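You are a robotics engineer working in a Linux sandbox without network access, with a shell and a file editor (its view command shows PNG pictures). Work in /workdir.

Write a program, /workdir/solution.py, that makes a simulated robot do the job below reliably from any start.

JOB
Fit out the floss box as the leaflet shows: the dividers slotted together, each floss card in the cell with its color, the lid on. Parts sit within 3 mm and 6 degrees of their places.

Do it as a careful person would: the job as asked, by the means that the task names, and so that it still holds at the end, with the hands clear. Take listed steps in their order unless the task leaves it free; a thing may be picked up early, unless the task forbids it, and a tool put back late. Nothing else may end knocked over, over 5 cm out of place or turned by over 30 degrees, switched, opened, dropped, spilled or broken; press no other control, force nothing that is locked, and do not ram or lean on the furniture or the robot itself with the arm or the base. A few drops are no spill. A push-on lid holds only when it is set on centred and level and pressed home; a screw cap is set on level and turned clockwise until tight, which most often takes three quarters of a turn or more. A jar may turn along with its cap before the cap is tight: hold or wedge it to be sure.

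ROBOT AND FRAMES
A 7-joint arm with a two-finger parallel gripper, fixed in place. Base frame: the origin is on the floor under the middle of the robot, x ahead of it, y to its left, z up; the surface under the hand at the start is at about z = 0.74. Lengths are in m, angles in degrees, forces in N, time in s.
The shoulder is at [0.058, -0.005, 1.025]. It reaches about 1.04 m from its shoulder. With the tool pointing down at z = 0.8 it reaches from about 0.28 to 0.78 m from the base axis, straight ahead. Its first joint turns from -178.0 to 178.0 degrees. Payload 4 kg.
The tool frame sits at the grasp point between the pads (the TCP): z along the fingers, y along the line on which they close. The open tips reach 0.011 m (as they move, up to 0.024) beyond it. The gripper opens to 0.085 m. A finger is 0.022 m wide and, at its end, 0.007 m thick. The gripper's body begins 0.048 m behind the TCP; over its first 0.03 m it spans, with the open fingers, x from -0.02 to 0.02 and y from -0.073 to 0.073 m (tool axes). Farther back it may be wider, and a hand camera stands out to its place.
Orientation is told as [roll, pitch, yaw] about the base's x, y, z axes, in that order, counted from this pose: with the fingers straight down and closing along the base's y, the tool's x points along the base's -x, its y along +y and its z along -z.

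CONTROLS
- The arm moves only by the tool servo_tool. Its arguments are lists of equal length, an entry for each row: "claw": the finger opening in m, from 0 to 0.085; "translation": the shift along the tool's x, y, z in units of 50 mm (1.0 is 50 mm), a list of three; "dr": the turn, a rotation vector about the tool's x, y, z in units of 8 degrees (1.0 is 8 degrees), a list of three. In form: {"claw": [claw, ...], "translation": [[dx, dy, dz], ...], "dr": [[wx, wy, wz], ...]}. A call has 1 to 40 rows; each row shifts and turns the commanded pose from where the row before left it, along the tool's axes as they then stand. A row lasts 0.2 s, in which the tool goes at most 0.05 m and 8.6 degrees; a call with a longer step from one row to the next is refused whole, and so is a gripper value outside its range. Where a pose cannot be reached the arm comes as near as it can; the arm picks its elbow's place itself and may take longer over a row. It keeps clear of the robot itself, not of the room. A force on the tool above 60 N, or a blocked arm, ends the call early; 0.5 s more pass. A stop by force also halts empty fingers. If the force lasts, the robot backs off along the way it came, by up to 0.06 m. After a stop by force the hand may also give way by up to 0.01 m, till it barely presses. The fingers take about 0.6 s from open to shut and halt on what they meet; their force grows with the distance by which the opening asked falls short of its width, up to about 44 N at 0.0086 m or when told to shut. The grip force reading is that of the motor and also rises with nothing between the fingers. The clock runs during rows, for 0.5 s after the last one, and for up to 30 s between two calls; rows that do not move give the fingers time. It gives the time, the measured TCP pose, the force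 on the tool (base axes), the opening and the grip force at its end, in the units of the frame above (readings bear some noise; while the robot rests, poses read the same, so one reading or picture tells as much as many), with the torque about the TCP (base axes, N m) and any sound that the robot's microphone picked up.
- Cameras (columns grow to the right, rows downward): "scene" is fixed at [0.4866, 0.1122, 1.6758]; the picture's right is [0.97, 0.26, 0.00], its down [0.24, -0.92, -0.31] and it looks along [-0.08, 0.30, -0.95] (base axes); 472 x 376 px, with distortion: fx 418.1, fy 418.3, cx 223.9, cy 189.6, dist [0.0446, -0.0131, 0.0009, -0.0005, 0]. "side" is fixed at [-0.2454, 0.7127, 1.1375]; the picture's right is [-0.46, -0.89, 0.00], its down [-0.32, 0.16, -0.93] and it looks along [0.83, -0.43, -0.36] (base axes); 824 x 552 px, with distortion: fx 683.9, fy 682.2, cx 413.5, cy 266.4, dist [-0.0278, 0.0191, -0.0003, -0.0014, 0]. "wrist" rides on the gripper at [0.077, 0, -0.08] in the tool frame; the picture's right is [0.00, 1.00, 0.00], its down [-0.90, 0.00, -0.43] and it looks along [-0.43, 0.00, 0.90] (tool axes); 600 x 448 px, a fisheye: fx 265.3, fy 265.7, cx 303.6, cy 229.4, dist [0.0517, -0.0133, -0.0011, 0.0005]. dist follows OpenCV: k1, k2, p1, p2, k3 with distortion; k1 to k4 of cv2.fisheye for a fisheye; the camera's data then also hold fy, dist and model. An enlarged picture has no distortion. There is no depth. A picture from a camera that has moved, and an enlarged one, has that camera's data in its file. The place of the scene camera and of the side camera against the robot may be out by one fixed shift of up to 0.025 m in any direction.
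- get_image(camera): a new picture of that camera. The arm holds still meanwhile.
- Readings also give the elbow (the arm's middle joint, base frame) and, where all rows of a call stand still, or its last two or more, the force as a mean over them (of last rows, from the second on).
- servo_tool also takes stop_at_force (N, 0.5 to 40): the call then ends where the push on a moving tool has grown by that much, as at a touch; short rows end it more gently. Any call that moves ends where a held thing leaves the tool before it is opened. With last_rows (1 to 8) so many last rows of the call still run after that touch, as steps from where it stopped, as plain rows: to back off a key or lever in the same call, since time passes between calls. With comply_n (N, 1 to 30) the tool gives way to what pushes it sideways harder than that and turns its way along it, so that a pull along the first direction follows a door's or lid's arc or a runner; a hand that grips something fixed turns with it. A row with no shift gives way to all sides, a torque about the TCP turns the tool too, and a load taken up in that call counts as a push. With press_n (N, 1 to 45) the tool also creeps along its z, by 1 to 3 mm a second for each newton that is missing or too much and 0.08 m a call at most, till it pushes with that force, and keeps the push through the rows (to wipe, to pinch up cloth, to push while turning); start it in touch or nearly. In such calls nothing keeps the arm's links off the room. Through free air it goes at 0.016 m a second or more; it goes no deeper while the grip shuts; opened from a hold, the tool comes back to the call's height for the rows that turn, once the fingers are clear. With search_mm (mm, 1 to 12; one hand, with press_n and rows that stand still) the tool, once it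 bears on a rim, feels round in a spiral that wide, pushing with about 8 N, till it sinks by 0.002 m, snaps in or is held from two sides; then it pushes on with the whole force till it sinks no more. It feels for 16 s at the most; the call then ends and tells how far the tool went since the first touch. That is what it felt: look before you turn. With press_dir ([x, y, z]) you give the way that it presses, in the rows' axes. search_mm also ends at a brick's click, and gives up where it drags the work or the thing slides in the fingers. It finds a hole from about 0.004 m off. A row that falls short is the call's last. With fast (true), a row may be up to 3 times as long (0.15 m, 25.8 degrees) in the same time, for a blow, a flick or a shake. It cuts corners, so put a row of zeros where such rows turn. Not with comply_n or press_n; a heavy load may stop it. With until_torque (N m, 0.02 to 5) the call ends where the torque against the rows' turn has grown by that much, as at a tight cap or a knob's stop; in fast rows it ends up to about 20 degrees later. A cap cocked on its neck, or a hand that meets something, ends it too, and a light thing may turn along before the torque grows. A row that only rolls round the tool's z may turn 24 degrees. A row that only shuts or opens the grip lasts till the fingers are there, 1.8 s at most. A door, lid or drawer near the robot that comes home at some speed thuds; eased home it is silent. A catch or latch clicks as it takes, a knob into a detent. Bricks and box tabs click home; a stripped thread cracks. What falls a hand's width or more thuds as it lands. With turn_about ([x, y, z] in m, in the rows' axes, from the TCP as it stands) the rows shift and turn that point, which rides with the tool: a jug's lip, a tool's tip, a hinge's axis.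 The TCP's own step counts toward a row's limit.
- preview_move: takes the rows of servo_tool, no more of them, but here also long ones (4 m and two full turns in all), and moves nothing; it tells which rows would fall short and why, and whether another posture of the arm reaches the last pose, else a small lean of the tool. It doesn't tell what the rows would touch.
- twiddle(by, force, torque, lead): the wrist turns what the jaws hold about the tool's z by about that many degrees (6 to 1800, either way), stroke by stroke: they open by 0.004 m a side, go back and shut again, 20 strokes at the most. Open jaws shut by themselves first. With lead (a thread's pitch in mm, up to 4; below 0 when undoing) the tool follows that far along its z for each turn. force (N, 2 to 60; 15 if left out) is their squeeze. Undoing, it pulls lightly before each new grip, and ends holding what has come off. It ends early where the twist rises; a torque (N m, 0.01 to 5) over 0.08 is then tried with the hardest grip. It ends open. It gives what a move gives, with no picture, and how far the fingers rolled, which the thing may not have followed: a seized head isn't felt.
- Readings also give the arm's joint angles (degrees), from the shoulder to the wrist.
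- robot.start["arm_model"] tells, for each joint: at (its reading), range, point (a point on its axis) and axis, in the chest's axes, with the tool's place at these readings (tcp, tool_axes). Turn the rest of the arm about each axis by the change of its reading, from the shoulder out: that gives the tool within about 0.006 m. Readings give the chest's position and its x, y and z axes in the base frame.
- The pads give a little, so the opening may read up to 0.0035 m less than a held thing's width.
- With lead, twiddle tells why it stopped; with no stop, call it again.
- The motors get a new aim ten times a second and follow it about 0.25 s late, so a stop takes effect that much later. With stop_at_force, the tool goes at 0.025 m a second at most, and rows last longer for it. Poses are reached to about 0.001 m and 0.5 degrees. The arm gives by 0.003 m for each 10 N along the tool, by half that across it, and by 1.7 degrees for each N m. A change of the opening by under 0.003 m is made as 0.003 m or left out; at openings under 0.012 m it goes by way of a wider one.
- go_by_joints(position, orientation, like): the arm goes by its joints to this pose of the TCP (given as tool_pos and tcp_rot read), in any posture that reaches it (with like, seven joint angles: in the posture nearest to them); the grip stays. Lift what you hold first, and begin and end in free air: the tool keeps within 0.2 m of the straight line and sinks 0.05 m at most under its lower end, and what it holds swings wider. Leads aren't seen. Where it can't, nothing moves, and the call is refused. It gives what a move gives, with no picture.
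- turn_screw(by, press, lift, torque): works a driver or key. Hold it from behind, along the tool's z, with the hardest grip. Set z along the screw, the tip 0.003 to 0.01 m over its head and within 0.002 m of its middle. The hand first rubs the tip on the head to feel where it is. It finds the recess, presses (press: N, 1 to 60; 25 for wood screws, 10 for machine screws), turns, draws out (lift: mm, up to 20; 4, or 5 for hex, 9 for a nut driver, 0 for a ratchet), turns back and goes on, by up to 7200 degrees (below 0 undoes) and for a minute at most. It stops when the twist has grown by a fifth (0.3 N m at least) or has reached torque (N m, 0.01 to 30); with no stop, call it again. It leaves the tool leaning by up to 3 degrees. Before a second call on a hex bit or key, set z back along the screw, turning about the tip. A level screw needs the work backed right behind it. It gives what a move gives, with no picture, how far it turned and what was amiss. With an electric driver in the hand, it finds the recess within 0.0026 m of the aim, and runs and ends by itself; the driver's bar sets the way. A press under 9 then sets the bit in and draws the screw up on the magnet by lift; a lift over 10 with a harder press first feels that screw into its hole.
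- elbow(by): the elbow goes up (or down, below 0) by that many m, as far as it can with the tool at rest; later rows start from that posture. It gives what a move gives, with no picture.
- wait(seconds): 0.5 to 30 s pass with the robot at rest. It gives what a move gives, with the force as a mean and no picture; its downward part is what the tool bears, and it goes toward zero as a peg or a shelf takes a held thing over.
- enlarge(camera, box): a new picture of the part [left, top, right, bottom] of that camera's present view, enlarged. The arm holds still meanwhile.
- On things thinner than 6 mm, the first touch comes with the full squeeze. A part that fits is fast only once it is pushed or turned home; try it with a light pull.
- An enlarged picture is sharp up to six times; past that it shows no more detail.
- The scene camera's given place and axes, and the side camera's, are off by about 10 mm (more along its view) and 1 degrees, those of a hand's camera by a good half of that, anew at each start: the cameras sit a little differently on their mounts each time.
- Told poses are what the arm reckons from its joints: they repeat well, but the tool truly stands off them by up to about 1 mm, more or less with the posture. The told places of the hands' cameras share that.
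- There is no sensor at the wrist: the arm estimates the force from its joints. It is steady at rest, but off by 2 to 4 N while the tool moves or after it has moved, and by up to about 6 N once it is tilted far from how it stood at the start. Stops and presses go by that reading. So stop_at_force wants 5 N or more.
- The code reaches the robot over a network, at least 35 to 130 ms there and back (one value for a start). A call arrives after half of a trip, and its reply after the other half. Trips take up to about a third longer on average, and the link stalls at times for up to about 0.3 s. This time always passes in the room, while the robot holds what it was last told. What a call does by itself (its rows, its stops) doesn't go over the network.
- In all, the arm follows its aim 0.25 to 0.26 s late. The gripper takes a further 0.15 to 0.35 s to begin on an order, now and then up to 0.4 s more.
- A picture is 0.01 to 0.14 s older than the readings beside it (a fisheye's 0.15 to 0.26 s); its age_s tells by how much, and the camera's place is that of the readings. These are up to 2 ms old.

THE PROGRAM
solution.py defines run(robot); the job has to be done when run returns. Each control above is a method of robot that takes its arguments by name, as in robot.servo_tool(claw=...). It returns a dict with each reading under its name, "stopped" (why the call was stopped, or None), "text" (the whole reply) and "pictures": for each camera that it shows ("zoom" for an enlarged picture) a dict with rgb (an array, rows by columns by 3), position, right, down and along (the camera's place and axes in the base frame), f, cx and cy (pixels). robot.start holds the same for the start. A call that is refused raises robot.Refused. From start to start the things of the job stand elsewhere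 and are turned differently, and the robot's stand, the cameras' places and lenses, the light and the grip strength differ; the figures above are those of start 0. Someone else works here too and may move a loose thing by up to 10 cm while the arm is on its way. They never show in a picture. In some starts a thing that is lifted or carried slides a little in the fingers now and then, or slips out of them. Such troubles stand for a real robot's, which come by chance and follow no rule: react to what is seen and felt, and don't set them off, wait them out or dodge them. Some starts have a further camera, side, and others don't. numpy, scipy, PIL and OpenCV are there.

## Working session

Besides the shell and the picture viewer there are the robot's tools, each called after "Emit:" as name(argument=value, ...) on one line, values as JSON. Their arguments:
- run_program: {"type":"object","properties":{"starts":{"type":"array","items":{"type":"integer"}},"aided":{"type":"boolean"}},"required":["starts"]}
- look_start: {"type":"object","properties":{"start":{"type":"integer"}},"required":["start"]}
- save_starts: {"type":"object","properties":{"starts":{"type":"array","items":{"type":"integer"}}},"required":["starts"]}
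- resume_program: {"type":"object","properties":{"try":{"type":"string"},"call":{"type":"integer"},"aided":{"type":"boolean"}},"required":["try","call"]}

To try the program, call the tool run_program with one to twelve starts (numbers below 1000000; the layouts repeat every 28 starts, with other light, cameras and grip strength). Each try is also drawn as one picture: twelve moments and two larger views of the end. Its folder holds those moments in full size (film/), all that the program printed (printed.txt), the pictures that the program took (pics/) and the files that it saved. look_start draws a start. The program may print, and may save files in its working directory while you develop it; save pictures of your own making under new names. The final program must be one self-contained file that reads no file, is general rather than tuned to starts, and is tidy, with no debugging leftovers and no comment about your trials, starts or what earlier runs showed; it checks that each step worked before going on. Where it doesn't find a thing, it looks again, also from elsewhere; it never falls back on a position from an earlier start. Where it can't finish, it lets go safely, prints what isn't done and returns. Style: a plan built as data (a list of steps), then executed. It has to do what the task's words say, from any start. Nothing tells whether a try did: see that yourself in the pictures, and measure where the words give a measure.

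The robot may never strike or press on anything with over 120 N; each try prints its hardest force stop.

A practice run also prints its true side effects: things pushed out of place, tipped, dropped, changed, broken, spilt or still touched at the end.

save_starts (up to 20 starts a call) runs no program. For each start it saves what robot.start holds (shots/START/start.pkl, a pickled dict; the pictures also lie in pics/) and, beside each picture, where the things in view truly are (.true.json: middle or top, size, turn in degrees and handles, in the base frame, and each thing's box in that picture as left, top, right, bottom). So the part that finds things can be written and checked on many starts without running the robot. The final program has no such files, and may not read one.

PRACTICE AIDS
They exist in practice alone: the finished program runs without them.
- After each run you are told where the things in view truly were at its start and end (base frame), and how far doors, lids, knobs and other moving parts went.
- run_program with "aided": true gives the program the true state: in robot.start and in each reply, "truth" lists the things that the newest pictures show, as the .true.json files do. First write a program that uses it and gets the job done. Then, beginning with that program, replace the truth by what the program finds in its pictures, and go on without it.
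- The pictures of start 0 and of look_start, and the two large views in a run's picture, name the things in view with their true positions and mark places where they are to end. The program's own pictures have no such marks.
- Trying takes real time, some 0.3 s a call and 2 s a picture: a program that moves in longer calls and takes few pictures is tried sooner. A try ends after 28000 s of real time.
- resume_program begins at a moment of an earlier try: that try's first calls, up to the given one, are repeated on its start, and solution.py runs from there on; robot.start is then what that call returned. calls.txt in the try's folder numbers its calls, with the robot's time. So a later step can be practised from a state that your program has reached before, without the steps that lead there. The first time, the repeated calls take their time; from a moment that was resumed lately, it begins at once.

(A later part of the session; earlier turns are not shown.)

```bash
cd /workdir; grep "^res\|TROUBLE\|Error" runs/043_start0/log.txt | uniq | cut -c1-300
```

```text
res floss 90 0.9 dz 0.1 2.9 w0.0 0.0 [0.0, -2.4, 1.8] [0.272, 0.454, 0.754] 90
res floss 0 0.9 dz -0.0 2.8 w0.0 0.0 [-1.6, -1.0, 2.8] [0.272, 0.454, 0.754] 90
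res floss 90 -0.3 dz -0.2 3.5 w0.0 0.0 [-1.1, -1.5, 0.8] [0.274, 0.457, 0.754] 90
res floss 0 -0.3 dz -0.0 3.8 w0.0 0.0 [-1.2, 0.0, 2.8] [0.274, 0.458, 0.754] 90
res (3.3, '7') d2.6 h59 w6.0,2.4 R0 o3/0 | d3.6 h62 w7.7,3.6 R0 o0/0 | d3.1 h62 w7.7,2.7 R0 o0/0 | d3.8 h59 w7.7,4.1 R0 o0/0 | d3.7 h59 w6.5,8.8 R7 o0/0 | d2.8 h62 w6.8,4.1 R0 o1/0 |
res (2.7, '7') d2.8 h62 w6.8,3.2 R0 o0/0 | d3.3 h62 w6.8,3.2 R0 o0/0 | d3.0 h62 w7.7,3.6 R6 o5/1 | d2.2 h62 w7.7,3.6 R0 o0/0 | d2.6 h62 w8.0,3.6 R0 o0/0 | d2.9 h62 w7.7,3.6 R6 o7/0 |
res (2.1, '7') d2.3 h62 w7.7,2.7 R1 o0/0 | d1.8 h62 w6.0,4.1 R0 o4/0 | d2.4 h59 w6.5,12.1 R1 o0/0 | d2.3 h62 w6.0,4.1 R0 o4/0 | d2.2 h62 w7.1,2.7 R0 o6/9 | d2.3 h59 w7.7,2.7 R0 o4/0 |
res (1.5, '7') d1.4 h62 w6.8,3.2 R0 o3/5 | d2.0 h62 w7.7,3.2 R1 o0/5 | d1.5 h62 w8.0,2.4 R1 o0/10 | d1.7 h62 w7.7,3.6 R4 o0/0 | d2.2 h62 w7.7,3.6 R9 o5/7 | d1.2 h62 w8.0,3.6 R0 o4/0 |
```

```bash
cd /workdir; ls; ls dev | head -80; wc -l src/*.py; cat dev/mk.sh; cat src/e_job.py
```

```text
dev
pics
runs
shots
solution.py
src
start0
a.png
aided.py
arm.py
b.png
base.py
br.sh
cal.pkl
cardviews.pkl
collect1.py
drop.py
ed.py
g3.py
g4.py
geo1.pkl
geo1.py
geo2.pkl
geo2.py
geo3.pkl
geo3.py
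hist.py
lib.py
m1.py
mk.sh
mont.py
reach.py
scenes0.png
scenes12.png
scenes24.png
show.py
src_038
sum.sh
sv.py
t1.py
t10.py
t11.py
t12.py
t13.py
t14.py
t15.py
t16.py
t2.py
t3.py
t4.py
t5.py
t6.py
t7.py
t8.py
t9.py
tail.py
u1.py
u2.py
u3.py
u4.py
u5.py
u6.py
u7.py
u8.py
u9.py
vis.py
x1.py
x2.py
x3.py
x4.py
x5.py
x6.py
x7.py
x8.py
x9.py
  288 src/a_base.py
  204 src/b_shapes.py
  329 src/c_fit.py
  337 src/d_bench.py
  456 src/e_job.py
   24 src/f_plan.py
 1638 total
#!/bin/bash
cd /workdir; cat src/*.py > solution.py; for t in "$@"; do cat dev/$t.py >> solution.py; done; python -c "import solution"


# ---------------------------------------------------------------- ways to take hold

LEANS = (0, 6, -6, 12, -12, 20, -20)
STEEPEST = 50


class Grasp:
    """The hand enters at one pose, open by one of claws, and shuts at another; the thing then has the pose hold in it.

    The fingertips may rest on something by graze.
    """

    def __init__(self, cost, tool, hold, width, claws, entry=None, graze=0.0):
        self.cost, self.tool, self.hold, self.width, self.claws, self.graze = cost, tool, hold, width, claws, graze
        self.entry = tool if entry is None else entry
        self.claw = claws[0]


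def lowest(shape, frame):
    return carry(frame, shape.corners)[:, 2].min()


def face_grasps(shape, frame, holds):
    """Grips by the faces at an edge. The hand may stand more upright than the part, which the fingers then raise."""
    foot = lowest(shape, frame)
    for twin, (rank, (x, z, direction, depth)), lean, less in itertools.product(
            shape.twins, enumerate(holds), LEANS, (0, 1.5, 3)):
        edge = pose((x, 0, z), (0, direction + lean, 0)) @ DOWN
        into = pose((0, 0, depth - less - 8 * abs(np.sin(np.radians(lean))) - tip_of(shape.thick)))
        aligned, cost, hold = frame @ twin @ edge, 8 * rank + abs(lean) + 4 * less, inv(edge @ into)
        slope = np.degrees(np.arctan2(aligned[2, 1], -aligned[2, 2]))
        side = np.sign(slope)
        if abs(slope) <= STEEPEST:
            yield Grasp(cost, aligned @ into, hold, shape.thick, (16, 12, shape.thick + 5))
        elif abs(slope) < 105 and not less:
            scoop = aligned @ pose(turn=(slope - side * STEEPEST, 0, 0)) @ pose((0, 3 * side, 2.5))
            yield Grasp(cost + 30, scoop @ into, hold, shape.thick, (shape.thick + 15,), graze=1.2)
        if 3 < abs(slope) < 25:
            upright = aligned @ pose(turn=(slope, 0, 0)) @ into
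            over_foot = upright @ pose((0, (aligned[2, 3] - foot) * np.tan(np.radians(slope)), 0))
            for aside in (0, 1.5, 3, 4.5):
                yield Grasp(cost + aside, over_foot, hold, shape.thick, (16, 13, 10), upright @ pose((0, side * aside, 0)))


def top_grasps(shape, frame):
    return face_grasps(shape, frame, shape.holds)


def pinch_grasps(shape, frame):
    """Grips across a part from over one of its faces."""
    for twin, (rank, (x, z, direction, width)), turn, lean, less in itertools.product(
            shape.twins[:2], enumerate(shape.pinches), (0, 180), (0, 12, -12, 25, -25), (-1.5, 0)):
        lift = less + 11 * abs(np.sin(np.radians(lean)))
        grip = (pose((x, lift - shape.high[1], z), (-90, 0, 0)) @ level(0, 0, 0, direction + turn) @
                pose(turn=(0, lean, 0)) @ DOWN @ pose((0, 0, -tip_of(width))))
        claws = (width + 16, width + 11, width + 7, width + 4)
        yield Grasp(8 * rank + abs(lean) + 10 * less, frame @ twin @ grip, inv(grip), width, claws, graze=2.8)


def pushes(shape, frame):
    """Ways to push a part by an edge with shut fingers: (cost, the tool's first pose, level direction)."""
    skin = carry(frame, shape.skin)
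    for axis, sign, turn, aside, deeper in itertools.product(
            (0, 1, 2), (1, -1), (0, 90, 180, 270), (0, 5, -5, 12, -12), (2, 0, -1.5)):
        if abs(frame[2, axis]) < 0.75:
            track = level(*carry(frame, shape.middle[None])[0], np.degrees(np.arctan2(*sign * frame[1::-1, axis])))
            along, across = (7, 11) if turn % 180 else (11, 7)
            points = carry(inv(track), skin)
            points = points[abs(points[:, 1] - aside) < across]
            rear = points[points[:, 0] < points[:, 0].min(initial=0) + 1.5]
            for tips in {rear[:, 2].min(), max(rear[:, 2].min(), rear[:, 2].max() - 4)} if len(rear) else ():
                tool = track @ level(rear[0, 0] - along - 4, aside, tips - deeper + tip_of(0), turn) @ DOWN
                for skew in (0, 25, -25):
                    yield 3 * abs(aside) - 5 * deeper + abs(skew), tool, (track @ level(0, 0, 0, skew))[:3, 0]


def misfit(thing, seat):
    """How far a thing's middle is from its place, and by how much it is turned."""
    middle = pose(thing.shape.middle)
    misses = [inv(seat @ middle) @ thing.pose @ twin @ middle for twin in thing.shape.twins]
    return norm(misses[0][:3, 3]), min(norm(turn_of(miss)) for miss in misses)


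# ---------------------------------------------------------------- the work

class Job(Bench):
    def within_reach(self, tool):
        return (180 - tilt_of(tool) < STEEPEST + 6 and self.arm.twist(tool) < 150 and
                self.arm.reaches(tool) and self.arm.reaches(raised(tool, 55)))

    def room(self, tool, claw, cloud):
        """How far the hand stays from the points and from the table."""
        hand = hand_shape(claw)
        return min(hand.room(tool, cloud), lowest(hand, tool) - self.box.pose[2, 3] + TABLE_UNDER_FLOOR)

    def choose(self, thing, grasps, without=None, suits=bool):
        """The cheapest grasp that the arm reaches and that suits, the roomier the better; misses vary the choice."""
        others, own = self.cloud(thing.middle, 130, thing, without), carry(thing.pose, thing.shape.skin)
        grasps = [grasp for grasp in grasps if self.within_reach(grasp.tool)]
        for grasp, luck in zip(grasps, np.random.default_rng(thing.missed).random(len(grasps))):
            grasp.cost += self.arm.twist(grasp.tool) / 30 + 12 * min(thing.missed, 2) * luck
        best = None
        for grasp in sorted(grasps, key=lambda grasp: grasp.cost):
            if best and best.cost <= grasp.cost:
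                break
            entry, tool = (frame @ pose((0, 0, -grasp.graze)) for frame in (grasp.entry, grasp.tool))
            if self.room(tool, grasp.width, others) > 0.3:
                room, grasp.claw = max((min(self.room(entry, claw, others), self.room(tool, claw, others),
                                            self.room(grasp.entry, claw, own), 2.2), claw) for claw in grasp.claws)
                grasp.cost += 20 * (2.2 - room)
                if room > 0.3 and not (best and best.cost <= grasp.cost) and suits(grasp):
                    best = grasp
        return best

    def touch(self, goal):
        """Go gently to a pose; meeting something just short of it will do."""
        self.arm.move(goal, step=5, stop_at_force=8, rest=1)
        if norm((self.arm.tool - goal)[:3, 3]) > 2.8:
            raise Trouble("something is in the fingers' way")

    def take(self, thing, grasp):
        thing.missed += 1
        self.travel(grasp.entry @ pose((0, 0, -22)), gap=5, claw=grasp.claw)
        self.touch(grasp.entry)
        if grasp.entry is not grasp.tool:
            self.move(grasp.tool, step=3, rest=1)
        width = self.arm.grip(0)
        if not max(0.7, grasp.width - 5) < width < grasp.width + 6:
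            raise Trouble(f"the fingers missed the {thing.name}")
        self.held, self.hold, thing.missed = thing, grasp.hold, 0
        self.check_hold()

    def let_go(self, by=4.0):
        """Open a little and draw the fingers straight back."""
        if self.held:
            self.held.pose = self.arm.tool @ self.hold
        self.held = None
        self.arm.grip(min(85, self.arm.width + by))
        self.arm.move(self.arm.aim @ pose((0, 0, -16)), step=4, rest=0)

    def cage(self):
        """A card tips easily as the grip opens: close the fingers loosely round it, so that it settles upright."""
        self.held = None
        for tried in range(6):
            self.arm.grip(7 + 0.2 * tried)
            if 2.1 < self.arm.grip(3.2 + 0.2 * tried) < 3.8 + 0.3 * tried:
                break
        self.arm.move(self.arm.aim @ pose((0, 0, -8)), step=2, rest=0)

    def measure_hold(self):
        """See how the held part sits in the fingers; it may have slid."""
        part = self.held
        view = self.eye.zoom(part.middle, 12 + part.shape.high[0])
        for spread in ((1.2, 0.6, 5, 0.5, 2, 0.5), (8, 0.6, 10, 0.5, 25, 0.5)):
            if self.refit(part, [view], spread, 0.6, rounds=5):
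                self.hold = inv(self.arm.tool) @ part.pose
                return
        raise Trouble(f"the {part.name} sits askew in the fingers")

    def lower(self, place):
        """Lower the held thing to a place, but only so far that the fingers can open; tells whether it got there."""
        tool = place @ inv(self.hold)
        cloud = self.cloud(tool[:3, 3], 90)
        claw = max(11, self.arm.width + 4)
        tool = raised(tool, next((h for h in np.arange(0.8, 8, 0.2) if self.room(raised(tool, h), claw, cloud) > 1), 8))
        for height, step in ((3, 4), (0, 1)):
            stop = self.arm.move(raised(tool, height), step=step, stop_at_force=7, rest=1)
            self.check_hold()
            if stop:
                break
        return self.arm.tool[2, 3] < tool[2, 3] + 1.5

    def handy(self, shape, place, hold, lift):
        """Of the poses that look the same, the one that suits the wrist best."""
        return min((place @ twin for twin in shape.twins[:2]), key=lambda frame:
                   self.arm.twist(frame @ inv(hold)) + 360 * (not self.arm.reaches(raised(frame @ inv(hold), lift))))

    def bring(self, thing, measure):
        """Hold the thing just over its seat, lined up by what the camera sees there; gives the seat's pose."""
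        for _ in range(4):
            lift = self.cloud(self.box.middle, 70)[:, 2].max() + 6 - (self.box.pose @ thing.seat)[2, 3]
            seat = self.handy(thing.shape, self.box.pose @ thing.seat, self.hold, lift)
            self.travel(raised(seat, lift) @ inv(self.hold), gap=5)
            before = self.box.pose
            if self.check_box(self.eye.zoom(self.box.middle, 85)):
                measure()
                seat = self.box.pose @ inv(before) @ seat
                self.move(raised(seat, lift) @ inv(self.hold), step=10, rest=1)
                return seat
        raise Trouble("the box does not stay in its place")

    # ---- what can be done with a part in the hand

    def insert(self, part):
        """Put it in its seat; one that is nearly there already is only set straight."""
        shift, turn = misfit(part, self.box.pose @ part.seat)
        for nearly in (shift < 4 and turn < 15, False):
            if nearly:
                seat = min((self.box.pose @ part.seat @ twin for twin in part.shape.twins),
                           key=lambda frame: norm(turn_of(inv(frame) @ part.pose)))
            else:
                seat = self.bring(part, self.measure_hold)
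            if self.lower(seat):
                self.cage() if part.shape is CARD else self.let_go()
                part.pose = seat
                return
        raise Trouble(f"the {part.name} does not go in")

    def shelves(self, part):
        """Places on the lid where a part's upper edge stands out so that a finger gets under it, best first."""
        shape, cloud, options = part.shape, self.cloud(self.lid.middle, 150, part), []
        inset = shape.height - min(13, 0.44 * shape.height)
        for (k, half), along in itertools.product(enumerate(LID.high[[1, 0, 1, 0]]), (0, 18, -18)):
            place = self.lid.pose @ level(0, 0, 33, 90 * k) @ pose((along, half - inset, shape.high[1]), (-90, 0, 0))
            grasp = self.choose(Thing(part.name, shape, place), top_grasps(shape, place), without=part)
            if grasp and shape.room(raised(place, 3), cloud) > 1:
                options.append((-grasp.cost - abs(along), place))
        return [place @ twin for _, place in apart(options, -1) for twin in shape.twins]

    def put_down(self, thing):
        """Put it on a free stretch of felt. Held from above it is pressed upright, else laid as flat as the hand allows."""
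        spots = np.vstack([grid(tray.pose, (*(tray.shape.high[:2] - 50), 0), 10, [np.eye(4)])[:, :3, 3] for tray in self.trays])
        free = cdist(spots[:, :2], points_of(self.things(), self.box.middle, 600)[::7, :2]).min(1)
        order = np.argsort(norm(spots - self.arm.tool[:3, 3], axis=1) / 20 + norm(spots[:, :2], axis=1) / 20 - np.minimum(free, 70))
        upright = tilt_of(DOWN @ self.hold) < 35
        attitudes = ([level(0, 0, 0, yaw_of(DOWN @ self.hold)) @ inv(self.hold)] if upright else
                     [pose(turn=(roll, 0, 0)) @ DOWN for roll in ((STEEPEST, -STEEPEST) if self.arm.width < 10 else (0,))])
        for spot, turn, attitude in itertools.product(spots[order], (0, 45, -45, 90, -90), attitudes):
            tool = level(0, 0, 0, self.arm.easy_yaw(spot) + turn) @ attitude
            tool[:3, 3] += spot - carry(tool @ self.hold, thing.shape.middle[None])[0]
            tool = raised(tool, spot[2] - lowest(thing.shape, tool @ self.hold))
            cloud = self.cloud(spot, 160)
            if (self.within_reach(tool) and self.room(raised(tool, 5), self.arm.width + 10, cloud) > 3 and
                    thing.shape.room(raised(tool @ self.hold, 5), cloud) > 3):
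                self.travel(raised(tool, 18))
                self.arm.move(raised(tool, -5), step=2, stop_at_force=12, rest=1)
                self.check_hold()
                self.cage() if upright and thing.shape is CARD else self.let_go(10)
                thing.pose, thing.astray = tool @ self.hold, not upright
                return
        raise Trouble(f"there is no room to put the {thing.name} down")

    # ---- ways to get a part nearer to its seat; each tells whether it could be tried

    def by_top(self, part):
        """Take it by its upper edge. The camera cannot tell how a long part sits that the fingers have raised."""
        grasp = self.choose(part, top_grasps(part.shape, part.pose))
        if grasp:
            standing = part.pose[2, 2] > 0.95 or part.shape is CARD
            self.take(part, grasp)
            self.insert(part) if standing else self.put_down(part)
        return grasp

    def by_pinch(self, part):
        """Take it across where it lies flat, and lay it on the lid with its upper edge standing out."""
        if not self.choose(part, pinch_grasps(part.shape, part.pose)):
            return None
        self.find_lid()
        shelves, cloud = self.shelves(part), self.cloud(self.lid.middle, 200, part)

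        def shelf(grasp):
            return [place for place in shelves for tool in [place @ inv(grasp.hold)]
                    if self.within_reach(tool) and self.room(raised(tool, 4), grasp.width + 8, cloud) > 1.5]

        grasp = self.choose(part, pinch_grasps(part.shape, part.pose), suits=shelf)
        if grasp:
            place = shelf(grasp)[0]
            self.take(part, grasp)
            self.travel(raised(place, 15) @ inv(self.hold))
            self.lower(place)
            self.let_go(8)
        return grasp

    def by_other_edge(self, part):
        grasp = self.choose(part, face_grasps(part.shape, part.pose, part.shape.spare_holds))
        if grasp:
            self.take(part, grasp)
            self.put_down(part)
        return grasp

    def push(self, part):
        """Push a part that the fingers cannot get at to where they can, or at least elsewhere."""
        shape, cloud, own = part.shape, self.cloud(part.middle, 260, part), carry(part.pose, part.shape.skin)
        ground = cv2.convexHull(np.float32(points_of(self.trays, self.box.middle, 600)[:, :2]))
        snug = min(0.5, shape.room(raised(part.pose, 1.5), cloud)) - 1
        luck, options, ends = np.random.default_rng(part.pushed).random, [], {}
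        for cost, tool, way in pushes(shape, part.pose):
            if not self.within_reach(tool) or self.room(tool, 0, own) < 1 or self.room(raised(tool, 0.7), 0, cloud) < 0.2:
                continue
            for length in (10, 20, 30, *range(45, 190, 15)):
                end, last = pose(length * way) @ part.pose, pose((length + 4) * way) @ tool
                if (shape.room(raised(end, 1.5), cloud) < snug or self.room(raised(last, 0.7), 0, cloud) < 0.2 or
                        not self.arm.reaches(last) or cv2.pointPolygonTest(ground, (part.middle + length * way)[:2], True) < 10):
                    break
                key = (length, *np.round(way, 3))
                if key not in ends:
                    ends[key] = self.choose(Thing(part.name, shape, end), pinch_grasps(shape, end), without=part)
                worth = ends[key].cost + length / 2 if ends[key] else 300 + abs(length - 30)
                options.append((cost + worth + 30 * min(part.pushed, 3) * luck(), tool, last, end))
        part.missed, part.pushed = 0, part.pushed + 1
        if not options:
            return False
        _, tool, last, end = min(options, key=lambda option: option[0])
        self.travel(raised(tool, 15), claw=0)
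        self.touch(tool)
        part.astray = True
        self.arm.move(last, step=5, stop_at_force=10, rest=1)
        part.pose = pose(self.arm.tool[:3, 3] - last[:3, 3]) @ end
        self.arm.move(pose((tool - last)[:3, 3] * 2 / norm((tool - last)[:3, 3])) @ self.arm.aim, rest=0)
        return True

    def pry(self, card):
        """Tip a card away from a neighbour that leaves no room for a finger, with an edge of the shut fingers as a wedge."""
        seat = self.box.pose @ card.seat
        foot, top = carry(inv(seat) @ card.pose, np.array([(0, 0, 0), (0, 0, CARD.height)]))[:, 1]
        side = np.sign(top)
        wedges = [seat @ pose((0, top + 2.6 * side, CARD.height - 2.2), (35 * side, 0, 0)) @ twin @ DOWN @
                  pose((0, 7 * side * twin[0, 0], -tip_of(0))) for twin in CARD.twins[:2]]
        wedge = min(wedges, key=lambda tool: self.arm.twist(tool) + 360 * (not self.within_reach(tool)))
        over = pose((foot - top - 2.8 * side) * seat[:3, 1]) @ wedge
        card.missed = 0
        self.travel(raised(wedge, 8), gap=5, claw=0)
        self.move(wedge, step=2)
        self.move(over, step=0.7)
        self.move(raised(over, 6), step=2, rest=0)
        return True

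    # ---- the steps

    def sits(self, thing):
        """Whether a thing is in its seat, with a margin for what the camera can tell. Only a card can lean far there."""
        shift, turn = misfit(thing, self.box.pose @ thing.seat)
        return shift < 2.3 and turn < (4.8 if thing.shape is CARD else 7)

    def leans(self, part):
        """Whether a part is a card that is down in its cell, but not straight."""
        shift, turn = misfit(part, self.box.pose @ part.seat)
        return part.shape is CARD and shift < 4.5 and turn < 26 and not self.sits(part)

    def persist(self, action, tries):
        """Repeat an action till it tells that all is well; gives the number of tries before that one."""
        trouble = "it does not stay in its place"
        for tried in range(tries):
            try:
                if action(tried):
                    return tried
            except Trouble as setback:
                trouble = setback
                self.free_hand()
        raise Trouble(trouble)

    def free_hand(self):
        """Put down what is held; else open the fingers and draw them back."""
        try:
            if self.held:
                return self.put_down(self.held)
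        except Trouble as trouble:
            print(f"Letting go: {trouble}.")
        self.let_go(8)

    def settle(self, part):
        """Work a part into its seat from however it stands or lies; tells whether it was there already."""

        def attempt(tried):
            self.locate(part)
            if self.sits(part) or self.leans(part) and tried > 6:
                return True
            ways = [self.by_top, self.pry] if self.leans(part) else [self.by_top, self.by_pinch, self.by_other_edge, self.push]
            if not any(way(part) for way in (ways if part.missed < 3 else ways[::-1])):
                raise Trouble(f"there is no room to take the {part.name}")
            return False

        return self.persist(attempt, 20) == 0

    def survey(self):
        self.persist(self.measure_box, 4)
        self.persist(self.find_kit, 4)

    def fit_in(self, name, seat):
        """Put the nearest free part of that name in its seat."""
        part = min((part for part in self.parts if part.name == name and part.seat is None),
                   key=lambda part: norm(part.middle - self.box.middle))
        part.seat = seat
        self.settle(part)

    def look_over(self):
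        """Go through the parts in the box till none of them needs setting straight."""
        for _ in range(5):
            if all([self.settle(part) for part in self.parts if part.seat is not None]):
                return

    def knob_grasps(self):
        """Grips on the knob, the better the less they turn the wrist both here and over the box."""
        for yaw, lean in itertools.product(range(0, 360, 15), (0, 6, 12, 18, -6, -12, -18)):
            grip = level(0, 0, 40, yaw) @ pose(turn=(0, lean, 0)) @ DOWN @ pose((0, 0, -tip_of(19)))
            seat = self.handy(LID, self.box.pose @ LID_SEAT, inv(grip), 40)
            yield Grasp(abs(lean) + self.arm.twist(seat @ grip) / 40, self.lid.pose @ grip, inv(grip), 19, (36,))

    def take_lid(self):
        grasp = self.choose(self.lid, self.knob_grasps())
        if not grasp:
            raise Trouble("the lid's knob is out of reach")
        self.take(self.lid, grasp)

    def measure_lid(self):
        """See how the lid hangs in the fingers. Its tilt cannot be told, so one that has slid needs a fresh grip."""
        frame, quality = fit(LID, self.lid.pose, [self.eye.zoom(self.lid.middle, 90)], (3, 3, 2, 0.4, 0.4, 15),
                             rounds=5, tries=1500)
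        slide = inv(self.lid.pose) @ frame
        if quality < 0.45 or norm(slide[:2, 3]) > 2.5 or norm(turn_of(slide)) > 4:
            raise Trouble("the lid has slid in the fingers")
        self.lid.pose, self.hold = frame, inv(self.arm.tool) @ frame

    def press_lid(self):
        """Lower the lid over the rim and press it home."""
        home = self.bring(self.lid, self.measure_lid) @ inv(self.hold)
        self.move(raised(home, 13), step=6)
        self.move(raised(home, 12), step=1)
        if not self.arm.move(raised(home, 3), step=1, stop_at_force=7, rest=1):
            self.arm.move(raised(home, -12), step=1, stop_at_force=14, rest=1)
        self.check_hold()
        if self.arm.tool[2, 3] > home[2, 3] + 2.5:
            raise Trouble("the lid does not go on")
        self.let_go(14)

    def tipped_cards(self):
        return [part for part in self.parts if part.shape is CARD and self.look_in_box(part) and not self.sits(part)]

    def close_box(self):
        """Put the lid on. It comes off again if it sits askew, or if a card is seen to have tipped under it."""
        self.lid.seat, tries = LID_SEAT, 16

        def attempt(tried):
            self.find_lid()
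            if not self.in_box(self.lid):
                if tried:
                    self.look_over()
                self.take_lid()
                self.press_lid()
                return False
            self.check_box(self.glance(LID, self.lid.pose))
            if self.sits(self.lid) and (not self.tipped_cards() or tried > tries - 4):
                return True
            self.take_lid()
            self.put_down(self.lid)
            return False

        self.persist(attempt, tries)
        crooked = [part.name for part in self.parts if not self.sits(part)]
        if crooked:
            raise Trouble(f"not straight in the closed box: {', '.join(crooked)}")

    def stand_clear(self):
        self.travel(raised(self.arm.aim, 60))
```

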